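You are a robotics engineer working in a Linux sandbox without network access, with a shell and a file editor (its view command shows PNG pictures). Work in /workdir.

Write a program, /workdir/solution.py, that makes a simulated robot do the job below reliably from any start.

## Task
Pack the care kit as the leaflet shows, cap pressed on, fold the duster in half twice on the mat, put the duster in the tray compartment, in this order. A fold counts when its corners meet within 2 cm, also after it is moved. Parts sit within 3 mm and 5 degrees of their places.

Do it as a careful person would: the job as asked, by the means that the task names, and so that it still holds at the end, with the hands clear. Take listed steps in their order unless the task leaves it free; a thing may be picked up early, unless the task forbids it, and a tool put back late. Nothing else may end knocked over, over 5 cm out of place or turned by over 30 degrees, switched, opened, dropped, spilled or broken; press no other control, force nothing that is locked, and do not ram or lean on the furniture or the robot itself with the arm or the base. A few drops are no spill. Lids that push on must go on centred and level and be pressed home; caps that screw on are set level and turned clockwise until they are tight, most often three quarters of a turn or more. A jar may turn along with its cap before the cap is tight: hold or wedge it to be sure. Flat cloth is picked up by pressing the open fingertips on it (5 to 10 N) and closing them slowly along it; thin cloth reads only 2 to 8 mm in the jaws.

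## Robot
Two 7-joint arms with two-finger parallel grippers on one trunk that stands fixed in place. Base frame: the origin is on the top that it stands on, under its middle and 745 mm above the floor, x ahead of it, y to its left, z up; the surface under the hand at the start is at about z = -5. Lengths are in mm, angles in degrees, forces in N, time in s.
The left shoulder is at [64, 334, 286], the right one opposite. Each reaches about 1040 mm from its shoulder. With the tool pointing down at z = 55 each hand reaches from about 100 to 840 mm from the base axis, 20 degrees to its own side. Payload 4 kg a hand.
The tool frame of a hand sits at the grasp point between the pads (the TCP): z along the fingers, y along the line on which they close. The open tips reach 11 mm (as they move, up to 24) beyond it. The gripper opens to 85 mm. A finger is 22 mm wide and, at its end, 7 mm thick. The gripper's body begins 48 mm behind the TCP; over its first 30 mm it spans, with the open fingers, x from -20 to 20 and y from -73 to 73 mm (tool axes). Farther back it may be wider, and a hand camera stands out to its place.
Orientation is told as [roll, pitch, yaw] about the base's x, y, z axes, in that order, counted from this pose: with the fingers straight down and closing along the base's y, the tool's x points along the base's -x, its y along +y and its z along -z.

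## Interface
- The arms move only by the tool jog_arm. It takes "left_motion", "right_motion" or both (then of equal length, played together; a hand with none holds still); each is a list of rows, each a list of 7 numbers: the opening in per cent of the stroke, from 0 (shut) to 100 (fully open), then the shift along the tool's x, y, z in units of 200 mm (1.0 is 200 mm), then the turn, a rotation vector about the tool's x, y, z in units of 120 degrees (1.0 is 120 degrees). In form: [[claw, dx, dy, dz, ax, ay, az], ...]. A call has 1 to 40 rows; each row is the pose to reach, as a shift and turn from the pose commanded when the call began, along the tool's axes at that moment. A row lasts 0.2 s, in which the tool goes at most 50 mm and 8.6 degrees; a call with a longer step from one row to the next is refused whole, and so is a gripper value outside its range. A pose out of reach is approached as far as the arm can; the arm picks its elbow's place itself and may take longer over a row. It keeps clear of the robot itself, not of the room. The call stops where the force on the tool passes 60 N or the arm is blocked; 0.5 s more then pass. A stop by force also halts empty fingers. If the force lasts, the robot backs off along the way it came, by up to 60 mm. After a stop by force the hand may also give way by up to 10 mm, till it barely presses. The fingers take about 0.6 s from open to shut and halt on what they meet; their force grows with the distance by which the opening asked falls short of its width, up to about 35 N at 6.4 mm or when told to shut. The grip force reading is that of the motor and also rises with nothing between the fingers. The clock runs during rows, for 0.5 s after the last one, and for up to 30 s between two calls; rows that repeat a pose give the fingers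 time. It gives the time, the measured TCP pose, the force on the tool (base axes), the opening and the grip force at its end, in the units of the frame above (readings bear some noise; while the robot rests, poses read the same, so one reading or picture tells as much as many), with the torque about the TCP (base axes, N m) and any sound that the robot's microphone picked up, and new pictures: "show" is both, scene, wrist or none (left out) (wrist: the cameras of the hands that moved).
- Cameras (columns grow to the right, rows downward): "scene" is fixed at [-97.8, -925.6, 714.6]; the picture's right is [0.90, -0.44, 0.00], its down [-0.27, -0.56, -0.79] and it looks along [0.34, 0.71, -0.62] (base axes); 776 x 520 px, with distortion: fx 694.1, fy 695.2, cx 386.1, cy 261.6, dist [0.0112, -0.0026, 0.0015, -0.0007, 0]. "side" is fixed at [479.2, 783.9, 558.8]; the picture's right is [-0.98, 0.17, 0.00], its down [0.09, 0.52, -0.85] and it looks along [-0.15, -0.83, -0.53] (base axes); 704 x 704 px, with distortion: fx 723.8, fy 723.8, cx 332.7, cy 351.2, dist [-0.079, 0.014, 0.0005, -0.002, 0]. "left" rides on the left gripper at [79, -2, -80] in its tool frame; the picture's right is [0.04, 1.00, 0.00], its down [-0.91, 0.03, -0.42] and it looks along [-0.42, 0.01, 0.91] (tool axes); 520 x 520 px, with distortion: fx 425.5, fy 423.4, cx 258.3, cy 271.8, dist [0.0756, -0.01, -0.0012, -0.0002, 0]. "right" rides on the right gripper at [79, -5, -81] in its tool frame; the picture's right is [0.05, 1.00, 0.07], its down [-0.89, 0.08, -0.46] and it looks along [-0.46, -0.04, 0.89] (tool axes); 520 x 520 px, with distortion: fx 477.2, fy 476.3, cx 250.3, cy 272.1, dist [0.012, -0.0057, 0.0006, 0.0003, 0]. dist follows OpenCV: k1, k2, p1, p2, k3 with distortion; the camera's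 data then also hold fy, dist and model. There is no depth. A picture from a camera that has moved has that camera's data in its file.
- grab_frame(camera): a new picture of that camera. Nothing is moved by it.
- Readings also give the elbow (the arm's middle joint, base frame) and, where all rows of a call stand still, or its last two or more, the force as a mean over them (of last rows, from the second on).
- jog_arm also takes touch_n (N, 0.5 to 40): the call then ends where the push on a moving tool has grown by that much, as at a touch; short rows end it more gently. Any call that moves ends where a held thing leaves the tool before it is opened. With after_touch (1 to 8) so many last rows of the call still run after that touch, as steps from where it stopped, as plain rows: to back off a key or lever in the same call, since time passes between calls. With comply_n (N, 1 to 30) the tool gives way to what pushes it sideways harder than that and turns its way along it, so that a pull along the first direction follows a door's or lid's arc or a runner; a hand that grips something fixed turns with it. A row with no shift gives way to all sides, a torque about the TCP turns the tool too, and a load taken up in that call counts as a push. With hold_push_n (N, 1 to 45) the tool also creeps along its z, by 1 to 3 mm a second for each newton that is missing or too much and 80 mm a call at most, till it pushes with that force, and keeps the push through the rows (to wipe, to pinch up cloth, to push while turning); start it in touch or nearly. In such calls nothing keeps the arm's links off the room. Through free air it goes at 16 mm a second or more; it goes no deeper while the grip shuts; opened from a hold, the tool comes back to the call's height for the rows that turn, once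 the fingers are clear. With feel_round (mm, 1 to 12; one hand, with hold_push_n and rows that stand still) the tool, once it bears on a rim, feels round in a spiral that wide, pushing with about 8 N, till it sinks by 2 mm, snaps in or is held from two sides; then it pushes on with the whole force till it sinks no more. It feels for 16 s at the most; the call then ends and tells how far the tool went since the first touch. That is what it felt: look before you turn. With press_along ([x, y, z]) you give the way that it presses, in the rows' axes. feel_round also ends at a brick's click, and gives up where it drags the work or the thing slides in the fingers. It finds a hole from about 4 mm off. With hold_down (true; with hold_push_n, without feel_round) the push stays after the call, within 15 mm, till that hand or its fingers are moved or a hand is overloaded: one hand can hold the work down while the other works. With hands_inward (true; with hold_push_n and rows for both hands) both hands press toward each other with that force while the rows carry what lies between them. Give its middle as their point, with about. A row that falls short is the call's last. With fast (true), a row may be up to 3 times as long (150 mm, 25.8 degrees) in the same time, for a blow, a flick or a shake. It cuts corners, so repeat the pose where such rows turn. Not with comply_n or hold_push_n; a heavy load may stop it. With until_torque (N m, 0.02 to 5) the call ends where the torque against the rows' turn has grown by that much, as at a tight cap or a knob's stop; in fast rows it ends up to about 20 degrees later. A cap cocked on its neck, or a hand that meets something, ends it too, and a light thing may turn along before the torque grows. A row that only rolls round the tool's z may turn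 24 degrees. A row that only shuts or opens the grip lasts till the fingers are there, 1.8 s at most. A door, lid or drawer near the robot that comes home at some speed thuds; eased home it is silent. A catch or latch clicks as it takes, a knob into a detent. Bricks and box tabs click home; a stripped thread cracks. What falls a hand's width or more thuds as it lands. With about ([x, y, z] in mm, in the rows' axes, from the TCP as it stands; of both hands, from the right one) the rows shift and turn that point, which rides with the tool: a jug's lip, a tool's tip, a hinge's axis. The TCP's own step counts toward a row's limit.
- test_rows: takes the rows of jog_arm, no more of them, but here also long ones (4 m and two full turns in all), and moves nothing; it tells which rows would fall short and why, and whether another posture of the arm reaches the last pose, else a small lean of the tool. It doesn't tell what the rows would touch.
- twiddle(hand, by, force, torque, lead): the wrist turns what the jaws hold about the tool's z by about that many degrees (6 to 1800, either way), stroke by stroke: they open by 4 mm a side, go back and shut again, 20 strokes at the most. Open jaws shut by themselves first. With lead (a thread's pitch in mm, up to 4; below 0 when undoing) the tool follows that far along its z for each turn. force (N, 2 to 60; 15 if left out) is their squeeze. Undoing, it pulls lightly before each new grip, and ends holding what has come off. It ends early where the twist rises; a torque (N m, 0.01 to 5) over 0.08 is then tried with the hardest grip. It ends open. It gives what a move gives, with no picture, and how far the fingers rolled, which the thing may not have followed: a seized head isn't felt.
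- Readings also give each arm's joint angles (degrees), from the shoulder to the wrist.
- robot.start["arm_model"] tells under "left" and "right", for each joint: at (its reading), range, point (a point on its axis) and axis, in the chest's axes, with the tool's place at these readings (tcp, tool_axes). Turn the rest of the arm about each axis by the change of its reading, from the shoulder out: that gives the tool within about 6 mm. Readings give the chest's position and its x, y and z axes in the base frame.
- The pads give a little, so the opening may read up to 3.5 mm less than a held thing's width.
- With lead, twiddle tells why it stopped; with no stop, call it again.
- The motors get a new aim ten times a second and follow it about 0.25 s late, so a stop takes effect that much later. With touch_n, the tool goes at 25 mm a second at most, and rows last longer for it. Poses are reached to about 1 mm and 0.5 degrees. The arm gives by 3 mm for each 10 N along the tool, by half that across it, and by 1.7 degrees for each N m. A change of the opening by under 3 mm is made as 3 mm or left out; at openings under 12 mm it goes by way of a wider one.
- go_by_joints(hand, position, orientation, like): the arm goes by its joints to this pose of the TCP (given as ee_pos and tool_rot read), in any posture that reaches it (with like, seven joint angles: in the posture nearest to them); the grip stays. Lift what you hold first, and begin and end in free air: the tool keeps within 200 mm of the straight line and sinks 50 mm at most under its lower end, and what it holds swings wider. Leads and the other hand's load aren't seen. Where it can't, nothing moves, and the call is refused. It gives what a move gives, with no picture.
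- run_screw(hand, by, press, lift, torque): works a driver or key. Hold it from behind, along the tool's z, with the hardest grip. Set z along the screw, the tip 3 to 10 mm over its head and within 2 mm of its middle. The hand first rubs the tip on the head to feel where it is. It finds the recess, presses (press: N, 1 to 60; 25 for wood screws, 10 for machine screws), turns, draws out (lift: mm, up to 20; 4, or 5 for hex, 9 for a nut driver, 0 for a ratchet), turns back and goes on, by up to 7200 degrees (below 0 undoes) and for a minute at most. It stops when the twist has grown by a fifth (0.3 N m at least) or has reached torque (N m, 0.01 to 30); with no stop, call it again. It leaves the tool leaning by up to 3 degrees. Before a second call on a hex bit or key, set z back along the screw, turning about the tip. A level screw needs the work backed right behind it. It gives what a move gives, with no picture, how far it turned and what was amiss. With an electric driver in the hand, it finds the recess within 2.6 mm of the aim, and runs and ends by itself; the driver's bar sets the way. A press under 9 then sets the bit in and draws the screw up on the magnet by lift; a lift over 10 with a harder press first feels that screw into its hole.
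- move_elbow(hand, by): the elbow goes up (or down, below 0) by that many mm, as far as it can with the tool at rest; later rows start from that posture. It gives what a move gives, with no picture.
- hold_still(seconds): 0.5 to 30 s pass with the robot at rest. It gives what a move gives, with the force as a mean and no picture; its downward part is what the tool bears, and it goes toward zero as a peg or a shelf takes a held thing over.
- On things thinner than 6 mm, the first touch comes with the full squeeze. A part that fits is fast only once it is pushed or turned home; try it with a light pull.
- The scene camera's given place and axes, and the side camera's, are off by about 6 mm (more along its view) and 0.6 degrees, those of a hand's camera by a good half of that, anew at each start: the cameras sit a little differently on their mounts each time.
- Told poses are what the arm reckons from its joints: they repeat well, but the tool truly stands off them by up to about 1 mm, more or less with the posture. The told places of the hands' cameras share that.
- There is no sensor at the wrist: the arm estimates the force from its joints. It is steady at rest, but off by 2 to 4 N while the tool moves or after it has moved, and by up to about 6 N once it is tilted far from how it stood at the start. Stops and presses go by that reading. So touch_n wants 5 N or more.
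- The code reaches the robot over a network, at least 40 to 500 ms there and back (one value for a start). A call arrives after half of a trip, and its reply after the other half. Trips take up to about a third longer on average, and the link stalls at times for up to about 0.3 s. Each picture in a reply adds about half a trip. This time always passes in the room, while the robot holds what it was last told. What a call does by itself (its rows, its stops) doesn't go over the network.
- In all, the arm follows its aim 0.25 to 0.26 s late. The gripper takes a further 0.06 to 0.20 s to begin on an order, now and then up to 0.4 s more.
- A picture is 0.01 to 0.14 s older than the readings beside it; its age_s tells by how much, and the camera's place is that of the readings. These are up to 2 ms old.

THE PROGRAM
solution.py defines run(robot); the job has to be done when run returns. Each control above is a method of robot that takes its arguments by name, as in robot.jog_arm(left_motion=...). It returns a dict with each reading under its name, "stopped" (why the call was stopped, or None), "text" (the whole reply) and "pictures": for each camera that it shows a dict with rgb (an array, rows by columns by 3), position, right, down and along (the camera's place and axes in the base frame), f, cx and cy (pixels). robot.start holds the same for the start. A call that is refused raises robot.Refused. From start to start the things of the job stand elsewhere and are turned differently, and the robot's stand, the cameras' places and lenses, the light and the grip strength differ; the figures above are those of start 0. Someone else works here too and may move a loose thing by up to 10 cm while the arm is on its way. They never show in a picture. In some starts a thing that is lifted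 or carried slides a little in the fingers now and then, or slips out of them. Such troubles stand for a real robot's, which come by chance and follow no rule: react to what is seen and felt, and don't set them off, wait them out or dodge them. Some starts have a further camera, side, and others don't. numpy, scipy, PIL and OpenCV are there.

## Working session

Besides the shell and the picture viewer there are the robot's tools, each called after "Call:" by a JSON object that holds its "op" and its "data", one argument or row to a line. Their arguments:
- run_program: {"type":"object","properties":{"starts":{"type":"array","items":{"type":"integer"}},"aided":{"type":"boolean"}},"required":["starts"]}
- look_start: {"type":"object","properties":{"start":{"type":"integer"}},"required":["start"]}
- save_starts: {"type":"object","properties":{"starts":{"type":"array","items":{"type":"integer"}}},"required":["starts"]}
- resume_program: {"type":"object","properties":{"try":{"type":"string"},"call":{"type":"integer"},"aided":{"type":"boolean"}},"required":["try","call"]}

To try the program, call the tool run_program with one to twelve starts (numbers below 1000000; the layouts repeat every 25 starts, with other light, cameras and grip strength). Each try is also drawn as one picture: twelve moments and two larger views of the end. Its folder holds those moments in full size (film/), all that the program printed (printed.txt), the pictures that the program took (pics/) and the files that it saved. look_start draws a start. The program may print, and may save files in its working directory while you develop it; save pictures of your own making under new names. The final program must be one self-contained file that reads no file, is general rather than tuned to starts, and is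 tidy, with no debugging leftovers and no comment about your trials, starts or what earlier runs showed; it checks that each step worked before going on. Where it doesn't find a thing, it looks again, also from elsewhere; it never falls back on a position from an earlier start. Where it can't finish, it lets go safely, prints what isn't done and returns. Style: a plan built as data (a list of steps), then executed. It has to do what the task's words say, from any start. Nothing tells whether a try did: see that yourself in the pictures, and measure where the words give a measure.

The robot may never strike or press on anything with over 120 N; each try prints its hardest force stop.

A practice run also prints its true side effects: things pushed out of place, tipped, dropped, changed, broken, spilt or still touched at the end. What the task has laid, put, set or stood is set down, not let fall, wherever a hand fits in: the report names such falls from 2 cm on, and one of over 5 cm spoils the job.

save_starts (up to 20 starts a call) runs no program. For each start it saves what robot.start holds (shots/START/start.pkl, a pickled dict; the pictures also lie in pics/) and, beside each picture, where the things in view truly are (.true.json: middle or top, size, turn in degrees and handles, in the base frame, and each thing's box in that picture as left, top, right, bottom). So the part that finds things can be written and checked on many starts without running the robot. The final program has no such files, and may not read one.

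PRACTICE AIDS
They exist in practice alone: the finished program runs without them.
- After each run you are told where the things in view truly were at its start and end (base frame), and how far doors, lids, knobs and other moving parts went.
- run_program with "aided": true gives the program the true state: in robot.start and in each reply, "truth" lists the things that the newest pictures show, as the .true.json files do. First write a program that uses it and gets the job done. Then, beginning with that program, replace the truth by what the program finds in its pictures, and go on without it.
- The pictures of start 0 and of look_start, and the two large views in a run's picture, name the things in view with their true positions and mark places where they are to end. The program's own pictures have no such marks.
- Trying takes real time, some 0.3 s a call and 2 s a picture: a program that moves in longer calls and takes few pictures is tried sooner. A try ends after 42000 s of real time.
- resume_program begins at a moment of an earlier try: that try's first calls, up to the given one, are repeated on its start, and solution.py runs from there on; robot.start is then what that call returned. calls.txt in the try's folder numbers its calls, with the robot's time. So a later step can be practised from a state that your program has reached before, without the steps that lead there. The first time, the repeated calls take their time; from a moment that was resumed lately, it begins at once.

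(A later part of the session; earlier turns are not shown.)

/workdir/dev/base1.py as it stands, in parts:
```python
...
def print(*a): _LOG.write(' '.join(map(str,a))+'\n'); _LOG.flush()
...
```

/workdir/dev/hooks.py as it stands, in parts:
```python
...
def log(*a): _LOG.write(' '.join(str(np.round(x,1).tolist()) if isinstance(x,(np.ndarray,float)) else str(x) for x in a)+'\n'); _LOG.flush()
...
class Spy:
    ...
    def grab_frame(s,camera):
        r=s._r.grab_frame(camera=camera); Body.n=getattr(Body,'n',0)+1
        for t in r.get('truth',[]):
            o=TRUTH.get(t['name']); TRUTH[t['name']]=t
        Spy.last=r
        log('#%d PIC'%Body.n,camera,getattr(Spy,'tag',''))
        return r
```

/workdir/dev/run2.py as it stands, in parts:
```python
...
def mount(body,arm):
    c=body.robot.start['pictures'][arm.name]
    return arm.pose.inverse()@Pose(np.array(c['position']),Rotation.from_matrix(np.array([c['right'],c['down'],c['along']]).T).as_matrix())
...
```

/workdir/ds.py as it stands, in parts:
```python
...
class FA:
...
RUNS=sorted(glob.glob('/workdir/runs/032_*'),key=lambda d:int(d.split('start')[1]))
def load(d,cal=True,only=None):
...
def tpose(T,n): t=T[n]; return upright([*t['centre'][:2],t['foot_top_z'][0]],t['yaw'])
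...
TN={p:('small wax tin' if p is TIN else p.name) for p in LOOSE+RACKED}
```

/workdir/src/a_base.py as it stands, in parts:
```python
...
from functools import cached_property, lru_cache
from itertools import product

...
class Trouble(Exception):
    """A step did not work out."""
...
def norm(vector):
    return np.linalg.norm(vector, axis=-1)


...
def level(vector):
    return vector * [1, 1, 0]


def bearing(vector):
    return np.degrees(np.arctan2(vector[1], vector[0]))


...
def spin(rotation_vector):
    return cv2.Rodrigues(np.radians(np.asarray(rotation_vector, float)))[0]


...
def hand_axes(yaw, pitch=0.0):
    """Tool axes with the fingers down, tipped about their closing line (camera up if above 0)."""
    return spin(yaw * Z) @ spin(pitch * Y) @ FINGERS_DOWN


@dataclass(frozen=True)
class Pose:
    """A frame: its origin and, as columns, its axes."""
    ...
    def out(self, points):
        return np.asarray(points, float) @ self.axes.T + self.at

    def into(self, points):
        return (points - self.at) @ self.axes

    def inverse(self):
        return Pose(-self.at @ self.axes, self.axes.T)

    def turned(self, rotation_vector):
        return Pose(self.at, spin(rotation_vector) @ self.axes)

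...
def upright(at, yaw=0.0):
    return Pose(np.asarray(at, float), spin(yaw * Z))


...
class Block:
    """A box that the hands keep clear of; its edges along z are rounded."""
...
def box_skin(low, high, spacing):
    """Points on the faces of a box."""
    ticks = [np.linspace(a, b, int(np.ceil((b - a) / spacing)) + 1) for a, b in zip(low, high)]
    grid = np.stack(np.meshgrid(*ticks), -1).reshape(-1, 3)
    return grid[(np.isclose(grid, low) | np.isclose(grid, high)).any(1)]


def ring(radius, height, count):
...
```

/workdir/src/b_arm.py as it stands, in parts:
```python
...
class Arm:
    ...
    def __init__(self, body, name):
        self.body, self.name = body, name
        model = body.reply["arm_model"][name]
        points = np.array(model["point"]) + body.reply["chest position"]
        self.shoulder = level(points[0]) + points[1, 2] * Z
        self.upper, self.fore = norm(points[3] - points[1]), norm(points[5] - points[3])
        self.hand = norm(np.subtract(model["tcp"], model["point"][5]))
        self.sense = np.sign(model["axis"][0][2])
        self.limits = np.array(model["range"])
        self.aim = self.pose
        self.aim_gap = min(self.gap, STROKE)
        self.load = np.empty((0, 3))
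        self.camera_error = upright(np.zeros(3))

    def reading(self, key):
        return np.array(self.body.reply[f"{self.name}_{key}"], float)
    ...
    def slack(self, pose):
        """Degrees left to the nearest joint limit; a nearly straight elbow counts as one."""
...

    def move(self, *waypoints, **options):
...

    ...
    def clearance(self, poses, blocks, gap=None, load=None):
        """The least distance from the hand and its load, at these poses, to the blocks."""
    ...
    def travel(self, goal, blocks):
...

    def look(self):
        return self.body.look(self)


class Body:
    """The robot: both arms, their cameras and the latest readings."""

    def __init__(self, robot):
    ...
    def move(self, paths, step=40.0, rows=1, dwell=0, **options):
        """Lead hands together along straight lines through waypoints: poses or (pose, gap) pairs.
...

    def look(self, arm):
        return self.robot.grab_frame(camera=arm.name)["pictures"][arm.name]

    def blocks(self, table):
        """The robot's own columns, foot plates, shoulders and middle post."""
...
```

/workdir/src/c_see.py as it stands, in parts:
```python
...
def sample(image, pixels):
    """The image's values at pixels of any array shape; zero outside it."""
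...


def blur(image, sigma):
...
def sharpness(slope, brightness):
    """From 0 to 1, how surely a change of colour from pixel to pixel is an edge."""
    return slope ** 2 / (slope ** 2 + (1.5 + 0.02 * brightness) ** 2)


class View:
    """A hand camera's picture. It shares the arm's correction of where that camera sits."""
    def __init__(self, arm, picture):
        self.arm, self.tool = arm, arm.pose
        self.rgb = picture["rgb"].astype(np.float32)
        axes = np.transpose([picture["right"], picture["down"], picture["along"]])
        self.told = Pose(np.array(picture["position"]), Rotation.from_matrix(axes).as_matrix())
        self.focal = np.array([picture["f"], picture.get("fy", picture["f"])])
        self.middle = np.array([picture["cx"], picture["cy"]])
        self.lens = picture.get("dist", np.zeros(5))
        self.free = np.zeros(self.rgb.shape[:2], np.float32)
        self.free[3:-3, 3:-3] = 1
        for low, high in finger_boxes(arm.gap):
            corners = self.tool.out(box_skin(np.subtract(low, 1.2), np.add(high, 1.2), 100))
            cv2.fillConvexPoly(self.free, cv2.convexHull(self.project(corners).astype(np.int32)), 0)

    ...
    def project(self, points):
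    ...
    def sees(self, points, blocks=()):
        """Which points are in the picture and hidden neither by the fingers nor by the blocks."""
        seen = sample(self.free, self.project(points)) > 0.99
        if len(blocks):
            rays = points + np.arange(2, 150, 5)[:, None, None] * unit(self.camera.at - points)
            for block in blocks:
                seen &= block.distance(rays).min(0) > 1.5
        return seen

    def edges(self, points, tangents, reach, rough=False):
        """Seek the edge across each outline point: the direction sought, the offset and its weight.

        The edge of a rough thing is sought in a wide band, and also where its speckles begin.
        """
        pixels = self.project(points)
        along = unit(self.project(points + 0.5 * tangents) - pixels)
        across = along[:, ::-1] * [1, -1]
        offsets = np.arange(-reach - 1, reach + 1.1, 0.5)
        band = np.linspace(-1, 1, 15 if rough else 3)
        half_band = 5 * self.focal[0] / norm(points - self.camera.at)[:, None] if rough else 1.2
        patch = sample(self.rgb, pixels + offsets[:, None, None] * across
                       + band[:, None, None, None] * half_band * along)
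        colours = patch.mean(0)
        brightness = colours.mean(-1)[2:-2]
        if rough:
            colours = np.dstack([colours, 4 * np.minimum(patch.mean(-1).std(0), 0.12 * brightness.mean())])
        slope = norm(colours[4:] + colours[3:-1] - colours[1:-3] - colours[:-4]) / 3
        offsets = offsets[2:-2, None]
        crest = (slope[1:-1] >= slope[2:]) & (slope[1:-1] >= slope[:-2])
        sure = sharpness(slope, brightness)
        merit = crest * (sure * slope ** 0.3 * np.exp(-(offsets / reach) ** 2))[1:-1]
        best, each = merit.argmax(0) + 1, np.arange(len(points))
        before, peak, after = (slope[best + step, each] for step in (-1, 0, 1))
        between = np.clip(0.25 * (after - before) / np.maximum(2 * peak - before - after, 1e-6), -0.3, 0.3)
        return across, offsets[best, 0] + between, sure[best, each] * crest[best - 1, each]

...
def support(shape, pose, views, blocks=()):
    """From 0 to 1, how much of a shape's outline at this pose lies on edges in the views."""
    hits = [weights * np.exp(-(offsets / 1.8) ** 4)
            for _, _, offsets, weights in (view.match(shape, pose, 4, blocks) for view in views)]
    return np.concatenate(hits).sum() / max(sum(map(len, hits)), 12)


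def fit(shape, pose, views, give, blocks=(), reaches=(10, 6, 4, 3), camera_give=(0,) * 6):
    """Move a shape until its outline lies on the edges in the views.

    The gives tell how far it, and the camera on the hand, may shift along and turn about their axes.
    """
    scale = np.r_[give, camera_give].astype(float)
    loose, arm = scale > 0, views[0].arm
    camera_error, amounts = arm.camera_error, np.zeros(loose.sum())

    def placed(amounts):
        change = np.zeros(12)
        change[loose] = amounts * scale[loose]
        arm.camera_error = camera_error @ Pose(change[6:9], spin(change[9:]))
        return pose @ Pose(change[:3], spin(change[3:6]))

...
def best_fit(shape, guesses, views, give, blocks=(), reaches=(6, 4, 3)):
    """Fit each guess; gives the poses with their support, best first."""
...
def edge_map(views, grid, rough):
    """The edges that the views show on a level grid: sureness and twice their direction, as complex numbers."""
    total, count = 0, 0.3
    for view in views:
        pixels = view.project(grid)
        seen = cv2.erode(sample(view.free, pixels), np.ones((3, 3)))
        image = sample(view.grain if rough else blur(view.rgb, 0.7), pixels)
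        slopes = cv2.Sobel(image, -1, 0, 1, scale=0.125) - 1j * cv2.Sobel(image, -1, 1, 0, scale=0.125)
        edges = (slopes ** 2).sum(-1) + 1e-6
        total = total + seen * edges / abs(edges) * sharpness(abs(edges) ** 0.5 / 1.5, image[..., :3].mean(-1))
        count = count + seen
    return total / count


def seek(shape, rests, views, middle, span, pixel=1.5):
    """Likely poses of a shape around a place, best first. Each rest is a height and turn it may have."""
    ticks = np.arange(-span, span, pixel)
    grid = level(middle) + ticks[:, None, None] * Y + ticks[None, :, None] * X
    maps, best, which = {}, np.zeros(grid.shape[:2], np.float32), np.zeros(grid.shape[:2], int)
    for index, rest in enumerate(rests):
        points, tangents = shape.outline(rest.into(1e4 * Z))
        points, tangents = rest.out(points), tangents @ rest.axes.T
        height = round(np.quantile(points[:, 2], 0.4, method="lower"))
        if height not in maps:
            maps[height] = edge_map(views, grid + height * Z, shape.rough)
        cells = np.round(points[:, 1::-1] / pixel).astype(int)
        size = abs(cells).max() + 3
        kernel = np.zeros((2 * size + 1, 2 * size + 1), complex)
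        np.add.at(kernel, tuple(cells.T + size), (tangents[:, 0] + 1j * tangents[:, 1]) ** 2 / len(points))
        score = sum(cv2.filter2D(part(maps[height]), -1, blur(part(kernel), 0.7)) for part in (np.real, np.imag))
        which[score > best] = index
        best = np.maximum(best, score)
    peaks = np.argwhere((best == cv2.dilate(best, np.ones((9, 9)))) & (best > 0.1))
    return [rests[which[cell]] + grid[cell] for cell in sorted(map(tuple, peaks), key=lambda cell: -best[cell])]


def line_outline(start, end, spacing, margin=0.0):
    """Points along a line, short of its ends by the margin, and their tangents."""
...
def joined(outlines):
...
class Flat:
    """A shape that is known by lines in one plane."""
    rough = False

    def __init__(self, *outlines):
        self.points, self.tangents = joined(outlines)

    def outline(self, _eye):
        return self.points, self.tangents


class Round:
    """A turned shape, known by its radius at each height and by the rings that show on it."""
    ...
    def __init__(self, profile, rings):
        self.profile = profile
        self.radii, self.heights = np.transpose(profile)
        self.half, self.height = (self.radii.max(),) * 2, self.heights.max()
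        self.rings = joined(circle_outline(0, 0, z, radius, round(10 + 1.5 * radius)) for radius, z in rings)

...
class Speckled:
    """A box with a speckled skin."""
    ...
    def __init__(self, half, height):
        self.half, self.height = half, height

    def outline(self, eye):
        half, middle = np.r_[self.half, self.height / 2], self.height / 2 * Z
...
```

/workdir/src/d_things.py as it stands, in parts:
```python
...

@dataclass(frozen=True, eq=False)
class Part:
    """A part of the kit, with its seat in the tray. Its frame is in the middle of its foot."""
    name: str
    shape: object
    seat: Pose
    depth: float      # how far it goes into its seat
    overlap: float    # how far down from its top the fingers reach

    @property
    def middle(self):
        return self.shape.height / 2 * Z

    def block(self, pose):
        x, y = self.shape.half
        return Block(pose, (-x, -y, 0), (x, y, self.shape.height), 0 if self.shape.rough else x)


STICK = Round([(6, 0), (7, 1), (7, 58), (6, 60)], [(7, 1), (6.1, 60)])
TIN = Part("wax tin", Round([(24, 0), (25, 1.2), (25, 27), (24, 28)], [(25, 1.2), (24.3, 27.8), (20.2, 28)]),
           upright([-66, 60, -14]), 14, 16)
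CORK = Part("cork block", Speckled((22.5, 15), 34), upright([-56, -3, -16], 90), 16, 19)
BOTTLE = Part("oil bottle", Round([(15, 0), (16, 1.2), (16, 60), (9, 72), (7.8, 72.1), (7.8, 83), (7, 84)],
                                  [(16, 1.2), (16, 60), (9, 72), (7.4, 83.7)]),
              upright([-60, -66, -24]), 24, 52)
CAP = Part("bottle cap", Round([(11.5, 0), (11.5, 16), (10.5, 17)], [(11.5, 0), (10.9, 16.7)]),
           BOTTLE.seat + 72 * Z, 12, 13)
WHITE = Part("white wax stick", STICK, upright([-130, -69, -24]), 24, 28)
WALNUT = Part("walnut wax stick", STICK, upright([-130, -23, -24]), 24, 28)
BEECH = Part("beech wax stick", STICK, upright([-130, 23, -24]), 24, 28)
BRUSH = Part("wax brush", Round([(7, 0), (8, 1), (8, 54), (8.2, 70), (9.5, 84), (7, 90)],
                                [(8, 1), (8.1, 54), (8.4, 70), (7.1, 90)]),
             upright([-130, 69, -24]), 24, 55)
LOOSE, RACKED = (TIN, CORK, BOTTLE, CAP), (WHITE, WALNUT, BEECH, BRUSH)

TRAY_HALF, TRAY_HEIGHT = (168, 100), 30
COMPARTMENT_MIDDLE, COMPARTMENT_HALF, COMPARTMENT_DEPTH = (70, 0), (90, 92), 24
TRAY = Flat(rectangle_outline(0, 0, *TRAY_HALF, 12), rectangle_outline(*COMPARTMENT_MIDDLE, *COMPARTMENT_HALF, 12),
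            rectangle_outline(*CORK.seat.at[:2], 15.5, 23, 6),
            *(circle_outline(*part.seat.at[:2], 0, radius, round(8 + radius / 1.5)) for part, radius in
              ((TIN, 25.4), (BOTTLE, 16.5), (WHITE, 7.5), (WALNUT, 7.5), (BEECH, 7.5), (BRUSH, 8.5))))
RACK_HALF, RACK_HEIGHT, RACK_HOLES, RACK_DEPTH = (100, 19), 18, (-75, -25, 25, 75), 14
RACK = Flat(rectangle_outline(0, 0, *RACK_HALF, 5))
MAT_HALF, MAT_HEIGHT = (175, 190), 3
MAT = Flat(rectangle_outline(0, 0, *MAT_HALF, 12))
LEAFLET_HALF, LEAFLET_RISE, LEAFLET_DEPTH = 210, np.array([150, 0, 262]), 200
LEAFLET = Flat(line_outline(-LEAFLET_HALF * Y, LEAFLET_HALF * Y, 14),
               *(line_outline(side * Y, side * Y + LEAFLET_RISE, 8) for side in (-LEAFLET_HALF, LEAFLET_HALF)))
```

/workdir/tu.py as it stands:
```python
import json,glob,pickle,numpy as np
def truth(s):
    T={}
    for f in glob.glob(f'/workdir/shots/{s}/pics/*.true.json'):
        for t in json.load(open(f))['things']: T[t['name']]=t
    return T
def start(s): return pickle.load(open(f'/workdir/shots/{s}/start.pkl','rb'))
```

View /workdir/v/m.png

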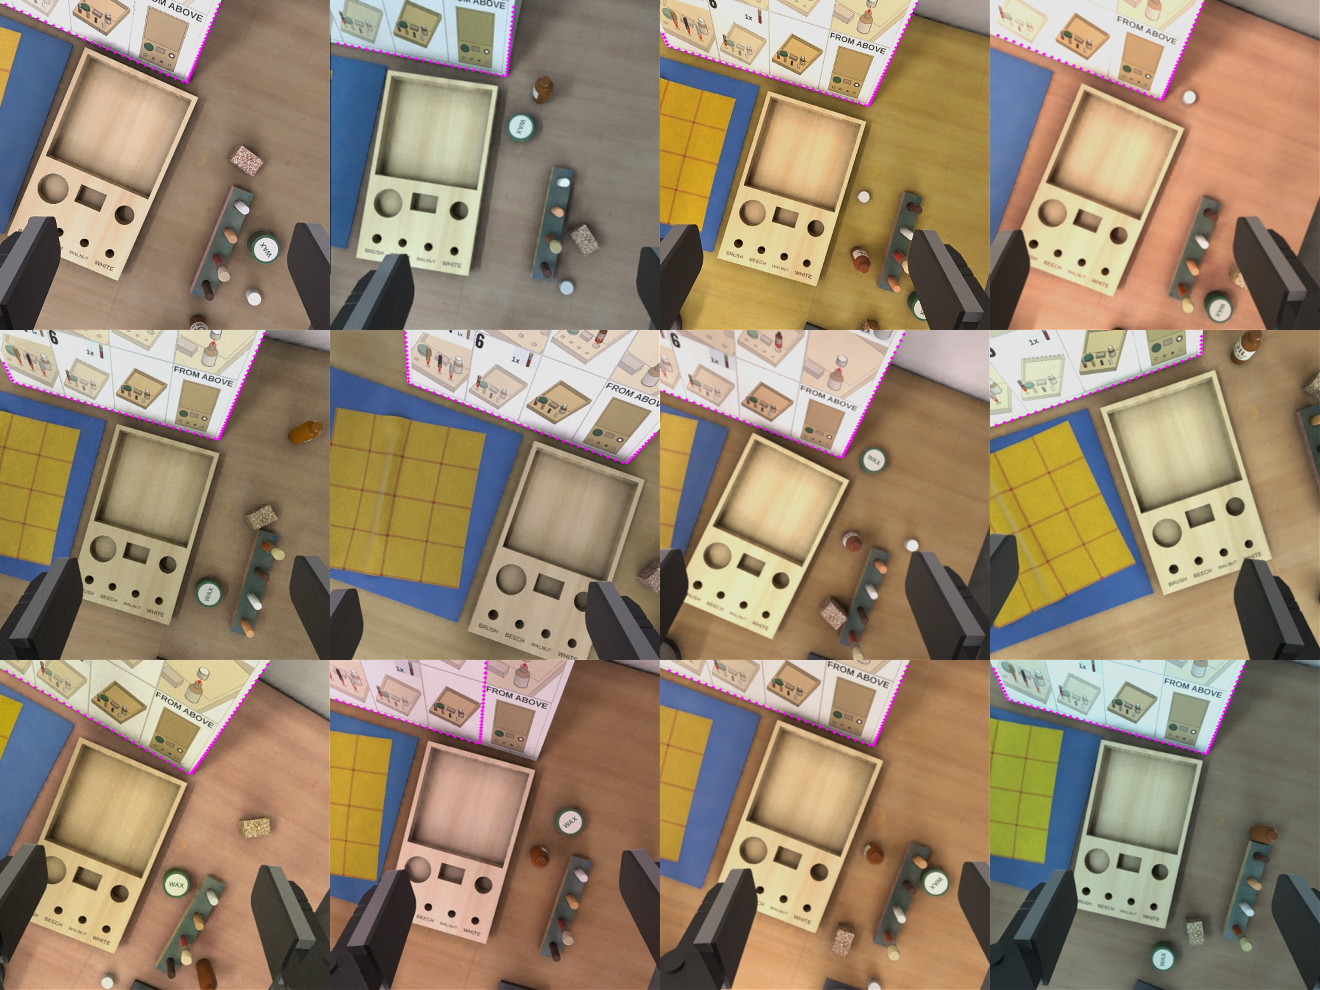

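```bash
cd /workdir && python3 - <<'F'
exec(open('/workdir/ds.py').read())
from tu import truth
o=np.array([60,-330])
A=[]
for s in range(25):
    T=truth(s); r=[]
    for n in list(TN.values())[:4]+['wax brush','wooden tray','mat']:
        c=np.array(T[n].get('centre',T[n].get('top'))[:2])-o if n in T else np.zeros(2); r.append('%4d/%3d'%(bearing(c),norm(c)))
    print(s,*r,'rackyaw',T['wax brush']['yaw'], T['mat']['yaw'])
F
```

```text
0    8/129   -6/204   -9/434  -39/361  -22/254   25/375   55/558 rackyaw -85.0 -85.0
1  -15/311   16/150    7/321  -28/ 84   -9/183   30/368   57/608 rackyaw -92.0 -92.0
2  -16/297    0/413  -16/115  -27/220   -3/239   35/386   59/620 rackyaw -90.0 -90.0
3  -34/207   -7/480   12/251   43/131   -4/364   32/378   61/582 rackyaw -83.0 -83.0
4  -28/412   -8/111   -3/461    6/303  -13/298   28/337   60/556 rackyaw -86.0 -86.0
5   15/458   -8/292   11/524  -11/202    2/271   38/406   63/635 rackyaw -84.0 -84.0
6  -77/299  -38/491  -60/400  -26/563  -37/409   -9/305   43/433 rackyaw -92.0 -92.0
7  -41/235  -43/111    0/222    6/338  -15/263   30/346   60/556 rackyaw -84.0 -84.0
8  -17/372  -52/105   14/323    5/600   -4/255   35/387   61/609 rackyaw -86.0 -86.0
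9   11/432   -3/446   -7/124   65/147    1/377   33/394   62/621 rackyaw -83.0 -83.0
10  -26/166  -26/241   69/ 98   11/521    2/166   35/360   60/632 rackyaw -92.0 -92.0
11  -40/127  -42/273  -31/397   -8/541  -15/378   23/344   56/536 rackyaw -86.0 -86.0
12  -14/638  -28/419    7/675    9/728  -10/551   13/436   59/374 rackyaw -43.0 -43.0
13    5/447  -24/284  -14/383    3/532   -4/155   36/345   61/607 rackyaw -91.0 -91.0
14  -34/383  -85/221 -101/280  -49/499  -55/353    0/  0   44/366 rackyaw -94.0 -94.0
15    0/213   -7/384   -6/554  -71/ 83  -12/342   27/334   59/548 rackyaw -87.0 -87.0
16  -65/369  -30/368  -25/496  -72/162  -54/304   -1/300   44/429 rackyaw -91.0 -91.0
17    9/306   68/183    5/416  -17/270   -3/314   32/381   60/611 rackyaw -86.0 -86.0
18    9/464   13/157   10/304  -11/338   -6/125   41/328   66/587 rackyaw -88.0 -88.0
19  -14/367    0/535   51/183   28/ 80  -10/218   33/395   59/601 rackyaw -87.0 -87.0
20  -33/255   10/351  -18/357    3/483   -4/316   33/385   61/600 rackyaw -84.0 -84.0
21  -35/421   -3/663    9/659  -14/642  -13/548   12/419   58/368 rackyaw -45.0 -45.0
22  -36/244  -49/154  -10/452   -1/449  -10/352   29/340   61/545 rackyaw -84.0 -84.0
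23   13/269   -3/418  -24/146   69/101    0/173   39/340   62/615 rackyaw -94.0 -94.0
24    0/394  -26/368    7/323  122/105   -8/211   32/359   58/601 rackyaw -93.0 -93.0
```

```bash
cd /workdir && python3 - <<'F'
s=open('src/c_see.py').read()
s=s.replace('''        self.rgb = picture["rgb"].astype(np.float32)''','''        self.rgb = picture["rgb"].astype(np.float32)
        self.soft = blur(self.rgb, 0.7)''')
s=s.replace('''        patch = sample(self.rgb, pixels + offsets[:, None, None] * across
                       + band[:, None, None, None] * half_band * along)''','''        patch = sample(self.rgb if rough else self.soft,
                       pixels + offsets[:, None, None] * across + band[:, None, None, None] * half_band * along)''')
s=s.replace("if rough else 1.2","if rough else 1.5")
s=s.replace('''        sure = sharpness(slope, brightness)
''','''        slant = 0 if rough else norm(patch[-1] - patch[0])[2:-2] / 3
        sure = sharpness(np.maximum(slope - 2 * slant, 0), brightness)
''')
s=s.replace("(1.5 + 0.02 * brightness)","(1 + 0.015 * brightness)")
s=s.replace("sharpness(abs(edges) ** 0.5 / 1.5,","sharpness(abs(edges) ** 0.5 / 2,")
s=s.replace("view.grain if rough else blur(view.rgb, 0.7)","view.grain if rough else view.soft")
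s=s.replace('''def fit(shape, pose, views, give, blocks=(), reaches=(10, 6, 4, 3), camera_give=(0,) * 6):
    """Move a shape until its outline lies on the edges in the views.

    The gives tell how far it, and the camera on the hand, may shift along and turn about their axes.
    """
''','''def fit(shape, pose, views, give, blocks=(), reaches=(10, 6, 4, 3), pivot=None, camera_give=(0,) * 6):
    """Move a shape until its outline lies on the edges in the views.

    The gives tell how far it, and the camera on the hand, may shift along and turn about their axes.
    It turns about its middle, or else about the pivot.
    """
    pivot = upright(shape.height / 2 * Z if pivot is None else pivot)
''')
s=s.replace("return pose @ Pose(change[:3], spin(change[3:6]))","return pose @ pivot @ Pose(change[:3], spin(change[3:6])) @ pivot.inverse()")
s=s.replace('''    """A shape that is known by lines in one plane."""
    rough = False
''','''    """A shape that is known by lines in one plane."""
    rough, height = False, 0
''')
open('src/c_see.py','w').write(s)

s=open('src/d_things.py').read()
a=s.index('@dataclass'); b=s.index('LOOSE, RACKED')
s=s[:a]+'''@dataclass(frozen=True, eq=False)
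class Part:
    """A part of the kit, with its seat in the tray. Its frame is in the middle of its foot."""
    name: str
    shape: object
    seat: Pose
    depth: float      # how far it goes into its seat
    overlap: float    # how far down from its top the fingers reach
    tone: tuple       # share of red less that of blue, and log of its brightness against the table

    @property
    def middle(self):
        return self.shape.height / 2 * Z

    @property
    def skin(self):
        return self.shape.skin

    def block(self, pose):
        x, y = self.shape.half
        return Block(pose, (-x, -y, 0), (x, y, self.shape.height), 0 if self.shape.rough else x)

    def rest(self, spot, axes):
        """Its pose with these axes, resting on a level surface with its middle above the spot."""
        pose = Pose(-level(axes @ self.middle), axes)
        return pose + spot + -pose.out(self.skin)[:, 2].min() * Z

    def rests(self, floor, fallen):
        """The poses in which it may stand, or also lie, on a level surface at the origin."""
        if self.shape.rough:
            turns = product([0 * X, 90 * X, 90 * Y] if fallen else [0 * X], range(0, 180, 12))
        else:
            turns = [(0 * X, 0)] + [(90 * Y, yaw) for yaw in range(0, 360, 6) if fallen]
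            turns += [(180 * X, 0)] if fallen and self.shape.height < 2 * self.shape.half[0] else []
        return [self.rest(floor * Z, spin(yaw * Z) @ spin(tip)) for tip, yaw in turns]

    def tone_miss(self, pose, views):
        """How far the colour that the views show at this pose is from its own; 1 is a clear miss."""
        points = pose.out([self.middle + share * (self.skin - self.middle) for share in (0.3, 0.7)])
        tones = []
        for view in views:
            if view.sees(points).mean() > 0.7:
                red, _, blue = colour = np.median(sample(view.soft, view.project(points)), (0, 1)) + 3
                tones.append(((red - blue) / colour.sum(), np.log(colour.mean() / np.median(view.soft[::8, ::8]))))
        return norm((np.median(tones, 0) - self.tone) / (0.2, 1.0)) if tones else 1.0


STICK = Round([(6, 0), (7, 1), (7, 58), (6, 60)], [(7, 1), (6.1, 60)])
TIN = Part("wax tin", Round([(24, 0), (25, 1.2), (25, 27), (24, 28)], [(25, 1.2), (24.3, 27.8), (20.2, 28)]),
           upright([-66, 60, -14]), 14, 16, (0.02, 0.1))
CORK = Part("cork block", Speckled((22.5, 15), 34), upright([-56, -3, -16], 90), 16, 19, (0.13, 0.05))
BOTTLE = Part("oil bottle", Round([(15, 0), (16, 1.2), (16, 60), (9, 72), (7.8, 72.1), (7.8, 83), (7, 84)],
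                                  [(16, 1.2), (16, 60), (9, 72), (7.4, 83.7)]),
              upright([-60, -66, -24]), 24, 52, (0.33, -0.6))
CAP = Part("bottle cap", Round([(11.5, 0), (11.5, 16), (10.5, 17)], [(11.5, 0), (10.9, 16.7)]),
           BOTTLE.seat + 72 * Z, 12, 13, (0.0, 0.5))
WHITE = Part("white wax stick", STICK, upright([-130, -69, -24]), 24, 28, (0.03, 0.3))
WALNUT = Part("walnut wax stick", STICK, upright([-130, -23, -24]), 24, 28, (0.18, -0.95))
BEECH = Part("beech wax stick", STICK, upright([-130, 23, -24]), 24, 28, (0.25, -0.05))
BRUSH = Part("wax brush", Round([(7, 0), (8, 1), (8, 54), (8.2, 70), (9.5, 84), (7, 90)],
                                [(8, 1), (8.1, 54), (8.4, 70), (7.1, 90)]),
             upright([-130, 69, -24]), 24, 55, (0.25, -0.3))
'''+s[b:]
s=s.replace("np.array([150, 0, 262])","np.array([138, 0, 262])")
open('src/d_things.py','w').write(s)
s=open('src/c_see.py').read()
s=s.replace('''        self.rings = joined(''','''        self.skin = np.vstack([ring(np.interp(z, self.heights, self.radii), z, 18)
                               for z in np.unique(np.r_[self.heights, np.arange(0, self.height, 10)])])
        self.rings = joined(''')
s=s.replace('''        self.half, self.height = half, height
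''','''        self.half, self.height = half, height
        self.skin = box_skin((-half[0], -half[1], 0), (*half, height), 10)
''')
open('src/c_see.py','w').write(s)

s=open('src/b_arm.py').read()
s=s.replace('''        self.camera_error = upright(np.zeros(3))
''','''        self.camera_error = upright(np.zeros(3))
        self.mount = self.pose.inverse() @ self.look().camera
''')
s=s.replace('''    def look(self):
        return self.body.look(self)
''','''    def look(self):
        return View(self, self.body.robot.grab_frame(camera=self.name)["pictures"][self.name])

    def blocks(self):
        """Its hand and cameras, for the other arm to keep clear of."""
        return [Block(self.pose, (-45, -75, -330), (45, 75, 25), 30), Block(self.pose, (0, -46, -165), (97, 46, -83))]
''')
s=s.replace('''    def look(self, arm):
        return self.robot.grab_frame(camera=arm.name)["pictures"][arm.name]

''','')
open('src/b_arm.py','w').write(s)
F
cat > src/e_bench.py <<'F'
# ---------------------------------------------------------------------------------------------
# Finding things
# ---------------------------------------------------------------------------------------------

NOMINAL_TABLE = -5.0
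OVERVIEW = ((-20, 430), (20, 430), (56, 530))
SWEEP = ((95, 170), (30, 170), (15, 400), (8, 630), (-22, 630), (-20, 400),
         (-30, 170), (-55, 400), (-52, 630), (-90, 400), (-90, 170))


class Bench:
    """What is known of the work on the table, and the ways to look at it."""

    def __init__(self, robot):
        self.body = Body(robot)
        self.left, self.right = self.body.left, self.body.right
        self.tray = self.mat = self.rack = self.leaflet = None
        self.places, self.packed = {}, []
        self.searching = True

    @property
    def table(self):
        return NOMINAL_TABLE if self.tray is None else self.tray.at[2] - TRAY_HEIGHT

    def ground(self):
        """The table and the low things on which a part can rest."""
        blocks = [Block(upright(self.table * Z), (-2e3, -2e3, -500), (2e3, 2e3, 0))]
        for pose, (x, y) in ((self.mat, MAT_HALF), (self.rack, RACK_HALF)):
            blocks += [] if pose is None else [Block(pose, (-x, -y, -40), (x, y, 0))]
        if self.tray is not None:
            (x, y), (length, width) = TRAY_HALF, COMPARTMENT_HALF
            near, far = COMPARTMENT_MIDDLE[0] - length, COMPARTMENT_MIDDLE[0] + length
            blocks += [Block(self.tray, (x0, y0, -40), (x1, y1, top)) for x0, y0, x1, y1, top in (
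                (-x, -y, near, y, 0), (far, -y, x, y, 0), (-x, -y, x, -width, 0), (-x, width, x, y, 0),
                (-x, -y, x, y, -COMPARTMENT_DEPTH))]
        return blocks

    def floor_at(self, point):
        """The height of the ground under a point."""
        tops = [(block, block.pose.at[2] + block.high[2]) for block in self.ground()]
        return max(top for block, top in tops if block.distance(level(point) + (top - 1) * Z) < 0)

    def parts(self, *without):
        places = self.places | {part: self.tray @ part.seat for part in self.packed}
        return [part.block(pose) for part, pose in places.items() if part not in without]

    def room(self):
        """The robot's trunk, the leaning leaflet and all that is behind it."""
        blocks = self.body.blocks(self.table)
        if self.leaflet is not None:
            blocks += [Block(self.leaflet, (LEAFLET_DEPTH, -2e3, -500), (2e3, 2e3, 2e3))]
            blocks += [Block(self.leaflet, (LEAFLET_RISE[0] * step / 8, -LEAFLET_HALF, -40),
                             (LEAFLET_DEPTH, LEAFLET_HALF, LEAFLET_RISE[2] * (step + 1) / 8)) for step in range(8)]
        return blocks

    def blocks(self, arm, *without):
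        """All that an arm has to keep clear of. While a part is missing, it may stand anywhere."""
        other = self.left if arm is self.right else self.right
        unknown = [Block(upright(self.table * Z), (-2e3, -2e3, 0), (2e3, 2e3, 95))] if self.searching else []
        return self.ground() + self.parts(*without) + self.room() + other.blocks() + unknown

    def look_at(self, arm, target, distance, turn=0.0, pitch=20.0, part=None):
        """Take a picture of a point from as near to the wanted distance, turn and pitch as is safe."""
        blocks, screens = self.blocks(arm), self.parts(part) + self.room()
        changes = product((0, -40, 50, 110, 200), (0, -20, 20, -45, 45), (0, -10, 10, -20, 20, -32, 32))
        for farther, aside, tip in sorted(changes, key=lambda change: norm(np.divide(change, (60, 30, 12)))):
            axes = hand_axes(bearing(target - arm.shoulder) + 180 + turn + aside, pitch + tip)
            pose = Pose(target - axes @ arm.mount.out((distance + farther) * (Z - 0.08 * Y)), axes)
            if arm.slack(pose) < 3 or arm.clearance([pose], blocks) < 22:
                continue
            sight = np.linspace(target, (pose @ arm.mount).at, 40)
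            if part is None or all(block.distance(sight).min() > 3 for block in screens):
                arm.travel(pose, blocks)
                arm.move(pose)
                return [arm.look()]
        return []

    def look_around(self, spots, distance, offset):
        """Pictures of spots on the table, each given by its bearing and distance from the right arm."""
        foot = level(self.right.shoulder) + self.table * Z
        return [view for azimuth, radius in spots for view in self.look_at(
            self.right, foot + spin((azimuth + offset) * Z) @ X * radius, distance, pitch=min(25, radius / 14))]

    def find_tray(self, views):
        """Find the tray, look at it from all round and correct where the camera sits by it."""
        rests = [upright((self.table + TRAY_HEIGHT) * Z, yaw) for yaw in range(0, 360, 3)]
        guesses = seek(TRAY, rests, views, 400 * X, 620, 3)[:4]
        self.tray = confirmed("tray", best_fit(TRAY, guesses, views, (10, 10, 10, 0, 0, 3), reaches=(10, 6, 4)), 0.5)
        self.calibrate(self.right, views)

    def calibrate(self, arm, views=()):
        views = list(views)
        for distance, turn, pitch in ((360, 0, 10), (260, -80, 5), (260, 0, -15), (260, 80, 5)):
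            views += self.look_at(arm, self.tray.out(-85 * X), distance, turn, pitch)
        self.tray = fit(TRAY, self.tray, views, (10, 10, 10, 0, 0, 3), self.parts(), (14, 10, 6, 3, 2),
                        camera_give=(3, 3, 3, 0.4, 0.4, 0.4))
        if support(TRAY, self.tray, views, self.parts()) < 0.6:
            arm.camera_error = upright(np.zeros(3))
            raise Trouble("the tray does not look right from near by")

    def find_mat(self, views):
        rests = [upright((self.table + MAT_HEIGHT) * Z, self.tray.yaw + turn) for turn in range(-44, 45, 2)]
        guesses = seek(MAT, rests, views, self.tray.at, 620, 3)[:4]
        self.mat = confirmed("mat", best_fit(MAT, guesses, views, (10, 10, 0, 0, 0, 3), reaches=(10, 6, 4)), 0.7)

    def find_leaflet(self, views):
        guesses = [guess for guess in seek(LEAFLET, [upright(self.table * Z, self.mat.yaw)], views, self.mat.at, 700, 3)
                   if 0 < self.mat.into(guess.at)[0] - MAT_HALF[0] < 120]
        self.leaflet = confirmed("leaflet", best_fit(LEAFLET, guesses[:1], views, (10, 10, 0, 0, 0, 1)), 0.5)

    def find_rack(self, views):
        rests = [upright((self.table + RACK_HEIGHT) * Z, yaw) for yaw in range(0, 180, 3)]
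        guesses = (guess for guess in seek(RACK, rests, views, self.right.shoulder + 300 * X, 520, 2.5)
                   if self.floor_at(guess.at) < self.table + 1 and self.is_free(guess.at))
        self.rack = confirmed("rack", best_fit(RACK, islice(guesses, 2), views, (10, 10, 0, 0, 0, 3)), 0.4)

    def is_free(self, point, *without):
        return all(block.distance(point) > 4 for block in self.parts(*without) + self.room())

    def judge(self, part, guesses, views, give, reaches=(6, 4, 3)):
        """Fit guesses at a part's pose and score them by outline and colour, best first."""
        screens = self.ground() + self.parts(part) + self.body.blocks(self.table)
        scored = [(pose, share - 0.3 * part.tone_miss(pose, views) ** 2)
                  for pose, share in best_fit(part.shape, guesses, views, give, screens, reaches)]
        return sorted(scored, key=lambda each: -each[1])

    def sightings(self, part, views, middle, span, fallen):
        """Where the views may show a part, with scores, best first."""
        guesses = []
        for floor in self.table + np.array([0, RACK_HEIGHT, TRAY_HEIGHT] if fallen else [0]):
            found = ((pose, pose.out(part.middle)) for pose in seek(part.shape, part.rests(floor, fallen), views, middle, span))
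            guesses += islice((pose + (self.floor_at(point) - floor) * Z for pose, point in islice(found, 400)
                               if abs(self.floor_at(point) - floor) < 7 and self.is_free(point, part)), 10)
        give = (5, 5, 5, 8, 8, 8) if fallen else (5, 5, 0, 0, 0, 8)
        return self.judge(part, guesses, views, give)


def confirmed(name, scored, least):
    """The best of the scored poses, if it scores well enough."""
    if not scored or scored[0][1] < least:
        raise Trouble(f"the {name} was not found")
    return scored[0][0]


F
sed -i 's/from itertools import product/from itertools import islice, product/' src/a_base.py
python3 - <<'F'
s=open('/workdir/src/d_things.py').read()
a=s.index('LEAFLET = Flat')
s=s[:a]+'''LEAFLET = Flat(line_outline(-LEAFLET_HALF * Y, LEAFLET_HALF * Y, 7),
               *(line_outline(side * Y, side * Y + LEAFLET_RISE / 25, 2) for side in (-LEAFLET_HALF, LEAFLET_HALF)))


'''
open('/workdir/src/d_things.py','w').write(s)
s=open('/workdir/src/c_see.py').read()
s=s.replace('''            for block in blocks:
                seen &= block.distance(rays).min(0) > 1.5''','''            for block in blocks:
                if block.distance(rays[::3, ::6]).min() < 25:
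                    seen &= block.distance(rays).min(0) > 0.5''')
s=s.replace("        if len(blocks):\n","        if len(blocks) and seen.any():\n")
open('/workdir/src/c_see.py','w').write(s)
F
cat >> ds.py <<'F'
from tu import truth
def fbench(d):
    b=Bench.__new__(Bench); b.body=Body.__new__(Body); b.body.left=b.left=FA(); b.body.right=b.right=FA()
    b.left.shoulder=np.array([60,330,286.]); b.right.shoulder=np.array([60,-330,286.])
    b.tray=Pose(*pickle.load(open(d+'/cal.pkl','rb'))['tray']); b.mat=b.rack=b.leaflet=None; b.places={}; b.packed=[]
    return b
F
cat > /tmp/a.py <<'F'
exec(open('/workdir/ds.py').read())
for d in RUNS:
    V=load(d,True,only='survey'); T=truth(int(d.split('start')[1])); t0=time.time(); b=fbench(d)
    b.find_mat(V); b.find_leaflet(V); b.find_rack(V)
    print(d[-8:],'leaf',tpose(T,'leaflet').turned(90*Z).into(b.leaflet.at),'rack',np.array([b.rack.into(tpose(T,TN[p]).at)[:2] for p in RACKED]).round(0).tolist(),round(support(RACK,b.rack,V),2),round(support(MAT,b.mat,V),2),round(support(LEAFLET,b.leaflet,V),2),round(time.time()-t0,1))
    for p in RACKED: b.places[p]=tpose(T,TN[p])
    for p in LOOSE:
        t0=time.time(); t=tpose(T,TN[p])
        r=b.sightings(p,V,np.array([360,-330,0]),520,False); b.places[p]=t
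        print('  ',p.name[:8],(r[0][0].at-t.at)[:2].round(),np.array([x[1] for x in r[:4]]),round(time.time()-t0,1),round(p.tone_miss(t,V),2))
F
time python3 /tmp/a.py
```

```text
2_start2 leaf [-94.27   0.16   0.11] rack [[75.0, 2.0], [-75.0, 2.0], [25.0, 2.0], [-25.0, 2.0]] 0.57 0.98 0.94 3.4
   wax tin [-0. -0.] [0.8  0.28 0.13 0.09] 1.2 0.49
   cork blo [ 0. -1.] [0.93 0.57 0.55 0.55] 2.0 0.32
   oil bott [ 1. -0.] [ 0.72 -0.02 -0.28 -0.65] 1.5 0.23
   bottle c [-0. -1.] [ 0.83 -0.22 -0.3  -0.37] 1.0 0.23
2_start5 leaf [-94.19   0.91  -0.04] rack [[-238.0, 168.0], [-229.0, 317.0], [-235.0, 218.0], [-232.0, 268.0]] 0.58 0.97 0.96 3.2
   wax tin [-0.  1.] [0.47 0.28 0.14 0.14] 1.6 0.59
   cork blo [-1.  0.] [0.87 0.62 0.49 0.29] 2.0 0.4
   oil bott [-0.  1.] [ 0.71  0.09  0.07 -0.12] 1.4 0.25
   bottle c [0. 9.] [0.19 0.14 0.08 0.06] 1.1 0.3
2_start7 leaf [-94.75   2.06  -0.28] rack [[25.0, 0.0], [75.0, 0.0], [-74.0, 0.0], [-25.0, 0.0]] 0.71 0.98 0.92 3.2
   wax tin [-1.  0.] [ 0.77  0.06 -0.03 -0.06] 1.4 0.58
   cork blo [-1. -0.] [0.92 0.7  0.56 0.42] 1.9 0.39
   oil bott [ 0. -0.] [ 0.67  0.09  0.02 -0.03] 1.4 0.29
   bottle c [-1.  0.] [ 0.85  0.05 -0.3  -0.49] 1.0 0.12
_start10 leaf [-95.91  -1.37   1.25] rack [[-26.0, -2.0], [-76.0, -2.0], [23.0, -2.0], [73.0, -2.0]] 0.61 0.96 0.64 2.8
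   wax tin [-3.  1.] [0.67 0.22 0.07 0.02] 1.1 0.47
   cork blo [-2.  1.] [0.83 0.76 0.59 0.42] 1.7 0.36
   oil bott [ 26. -46.] [ 0.08 -0.03 -0.12 -0.58] 1.2 0.49
   bottle c [-2. -0.] [ 0.68  0.18  0.05 -0.01] 0.7 0.07
_start15 leaf [-95.91  -0.64  -0.23] rack [[-236.0, 257.0], [-236.0, 207.0], [-234.0, 307.0], [-236.0, 157.0]] 0.61 0.95 0.94 3.1
   wax tin [-1.  0.] [0.7  0.17 0.16 0.14] 1.4 0.42
   cork blo [-1. -0.] [ 0.93  0.66 -0.48 -0.49] 2.0 0.07
   oil bott [-2. -0.] [ 0.51  0.12 -0.19 -0.46] 1.4 0.78
   bottle c [-7.  9.] [ 0.28  0.27 -0.06 -0.11] 1.1 0.05
_start16 leaf [-95.14  -0.33   0.29] rack [[-25.0, 0.0], [75.0, 1.0], [25.0, 1.0], [-75.0, 0.0]] 0.65 0.92 0.86 3.3
   wax tin [-0.  1.] [0.73 0.29 0.12 0.09] 1.4 0.48
   cork blo [ 0. -0.] [0.85 0.56 0.56 0.46] 2.1 0.25
   oil bott [-0.  0.] [ 0.72  0.15  0.06 -0.47] 1.3 0.22
   bottle c [0. 0.] [ 0.69 -0.12 -0.25 -0.42] 1.2 0.05
_start18 leaf [-96.52   0.86  -0.3 ] rack [[27.0, 2.0], [-23.0, 1.0], [77.0, 2.0], [-73.0, 1.0]] 0.52 0.93 0.78 3.1
   wax tin [-1. -1.] [0.61 0.22 0.19 0.05] 1.2 0.51
   cork blo [-2. -1.] [0.9  0.6  0.49 0.48] 1.7 0.32
   oil bott [-2. -1.] [ 0.56 -0.33 -0.36 -0.39] 1.3 0.36
   bottle c [-2. -1.] [ 0.81  0.04 -0.04 -0.25] 0.8 0.29
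_start21 leaf [-95.71   0.06  -0.44] rack [[-77.0, 0.0], [24.0, 1.0], [73.0, 0.0], [-26.0, 1.0]] 0.65 0.89 0.97 2.9
   wax tin [1. 1.] [0.78 0.25 0.1  0.06] 1.0 0.48
   cork blo [-788.  359.] [0.84 0.68 0.66 0.6 ] 1.7 1.0
   oil bott [-0.  1.] [ 0.68 -0.16 -0.27 -0.45] 1.1 0.08
   bottle c [ 6. -0.] [ 0.52  0.15  0.07 -0.21] 0.9 0.09
_start23 leaf [-95.35   1.16  -0.53] rack [[-5.0, 342.0], [144.0, 341.0], [45.0, 341.0], [95.0, 341.0]] 0.42 0.97 0.81 3.1
   wax tin [ 0. -0.] [0.77 0.28 0.18 0.13] 1.1 0.4
   cork blo [-0.  1.] [0.93 0.66 0.63 0.63] 1.7 0.25
   oil bott [-1. -0.] [ 0.71  0.01 -0.06 -0.15] 1.1 0.26
   bottle c [ -4. -10.] [ 0.15  0.12 -0.16 -0.21] 0.9 0.14
_start24 leaf [-94.61   0.49  -0.15] rack [[-74.0, -1.0], [77.0, -1.0], [-24.0, -1.0], [26.0, -0.0]] 0.6 0.98 0.93 3.3
   wax tin [1. 0.] [ 0.48  0.18  0.17 -0.05] 1.3 0.59
   cork blo [ 1. -0.] [0.85 0.66 0.64 0.46] 1.9 0.23
   oil bott [0. 1.] [ 0.69  0.09  0.   -0.28] 1.3 0.22
   bottle c [ -8. -10.] [ 0.33  0.11 -0.05 -0.19] 1.0 0.28
_start26 leaf [-95.63   2.45  -0.52] rack [[25.0, -0.0], [-25.0, -0.0], [-75.0, -0.0], [75.0, -0.0]] 0.6 0.97 0.92 3.1
   wax tin [-0.  1.] [ 0.62  0.09  0.02 -0.01] 1.4 0.48
   cork blo [0. 1.] [0.9  0.45 0.42 0.42] 1.9 0.14
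   oil bott [-0.  1.] [ 0.71  0.08 -0.43 -0.61] 1.2 0.19
   bottle c [-5. 11.] [ 0.14 -0.02 -0.09 -0.14] 1.1 0.16
start150 leaf [-95.77   1.4    0.3 ] rack [[-24.0, 1.0], [76.0, 1.0], [26.0, 0.0], [-74.0, 1.0]] 0.6 0.94 0.94 3.1
   wax tin [-0. -0.] [0.5  0.27 0.18 0.13] 1.3 0.69
   cork blo [-1.  0.] [0.84 0.57 0.55 0.53] 2.1 0.53
   oil bott [-0.  0.] [ 0.53 -0.03 -0.05 -0.06] 1.5 0.55
   bottle c [-1.  1.] [ 0.81  0.31  0.04 -0.04] 1.0 0.51
real	1m44.934s
user	1m40.309s
sys	0m1.987s
```

```bash
cd /workdir && python3 - <<'F'
s=open('src/c_see.py').read()
s=s.replace("rest.into(1e4 * Z)","rest.into(300 * Z)")
s=s.replace("/ max(sum(map(len, hits)), 12)","/ max(sum(map(len, hits)), 30)")
s=s.replace('''def fit(shape''','''def tone_miss(tone, points, views):
    """How far what the views show at the points is from a tone; 1 is a clear miss.

    A tone is the share of red less that of blue, the log of the brightness against the picture's, and the speckle.
    """
    tones = []
    for view in views:
        if view.sees(points).mean() > 0.7:
            *colour, speckle = np.median(sample(view.grain, view.project(points)), 0) + 3
            tones.append(((colour[0] - colour[2]) / sum(colour), np.log(np.mean(colour) / np.median(view.soft[::8, ::8])),
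                          speckle / np.mean(colour)))
    if tone is None: return tones
    return norm((np.median(tones, 0) - tone) / (0.2, 1.0, 0.5)) if tones else 1.5


def fit(shape''',1)
open('src/c_see.py','w').write(s)
s=open('src/d_things.py').read()
a=s.index('    def tone_miss'); b=s.index('STICK = ')
s=s[:a]+'''    def tone_miss(self, pose, views):
        core = np.vstack([self.middle + share * (self.skin - self.middle) for share in (0.3, 0.7)])
        return tone_miss(self.tone, pose.out(core), views)


'''+s[b:]
s=s.replace("      # share of red less that of blue, and log of its brightness against the table","")
open('src/d_things.py','w').write(s)
F
cat > /tmp/b.py <<'F'
exec(open('/workdir/ds.py').read())
R={p:[] for p in TN}; RK=[]
for d in RUNS:
    V=load(d,True,only=('survey','close','pre')); T=truth(int(d.split('start')[1]))
    tray=Pose(*pickle.load(open(d+'/cal.pkl','rb'))['tray']); z=tray.at[2]-30
    S=[tpose(T,TN[p]) for p in RACKED]; rk=upright(level(np.mean([s.at for s in S],0))+(z+18)*Z,S[0].yaw+90)
    RK+=tone_miss(None,rk.out(RACK.points*.75),[v for v in V if v.tag=='survey'])
    for p in TN:
        for v in V:
            if TN[p] not in v.T or TN[p] not in [t['name'] for t in v.e['truth']]: continue
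            t=tpose(v.T,TN[p])
            if abs(tray.into(t.at)[1])<100 or v.T[TN[p]]['tilt']>5: continue
            R[p]+=tone_miss(None,t.out(np.vstack([p.middle + share * (p.skin - p.middle) for share in (0.3, 0.7)])),[v])
for p in R: print(p.name[:10].ljust(10),*np.percentile(R[p],[2,10,50,90,98],axis=0).T)
print(*np.percentile(RK,[2,10,50,90,98],axis=0).T)
F
time python3 /tmp/b.py
```

```text
wax tin    [-0.06 -0.04  0.02  0.05  0.06] [0.27 0.4  0.59 0.76 0.85] [0.05 0.07 0.15 0.3  0.31]
cork block [0.03 0.04 0.13 0.19 0.22] [-0.24 -0.02  0.18  0.38  0.51] [0.59 0.65 0.73 0.75 0.76]
oil bottle [0.2  0.24 0.35 0.42 0.46] [-0.99 -0.84 -0.61 -0.4  -0.19] [0.14 0.19 0.33 0.54 0.64]
bottle cap [-0.08 -0.06  0.    0.04  0.07] [0.15 0.38 0.57 0.82 0.96] [0.03 0.04 0.08 0.19 0.28]
white wax  [-0.06 -0.02  0.05  0.09  0.11] [-0.2  -0.04  0.24  0.46  0.62] [0.06 0.08 0.13 0.21 0.42]
walnut wax [0.08 0.11 0.19 0.24 0.26] [-1.34 -1.21 -0.95 -0.57  0.06] [0.13 0.21 0.34 0.59 0.69]
beech wax  [0.14 0.18 0.27 0.31 0.35] [-0.45 -0.35 -0.12  0.13  0.3 ] [0.07 0.1  0.17 0.3  0.45]
wax brush  [0.07 0.11 0.22 0.42 0.5 ] [-0.72 -0.61 -0.36 -0.08  0.22] [0.11 0.14 0.22 0.39 0.49]
[-0.08 -0.07  0.03  0.06  0.08] [-0.63 -0.54 -0.28 -0.05  0.07] [0.15 0.19 0.24 0.35 0.38]
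real	0m9.438s
user	0m8.180s
sys	0m0.836s
```

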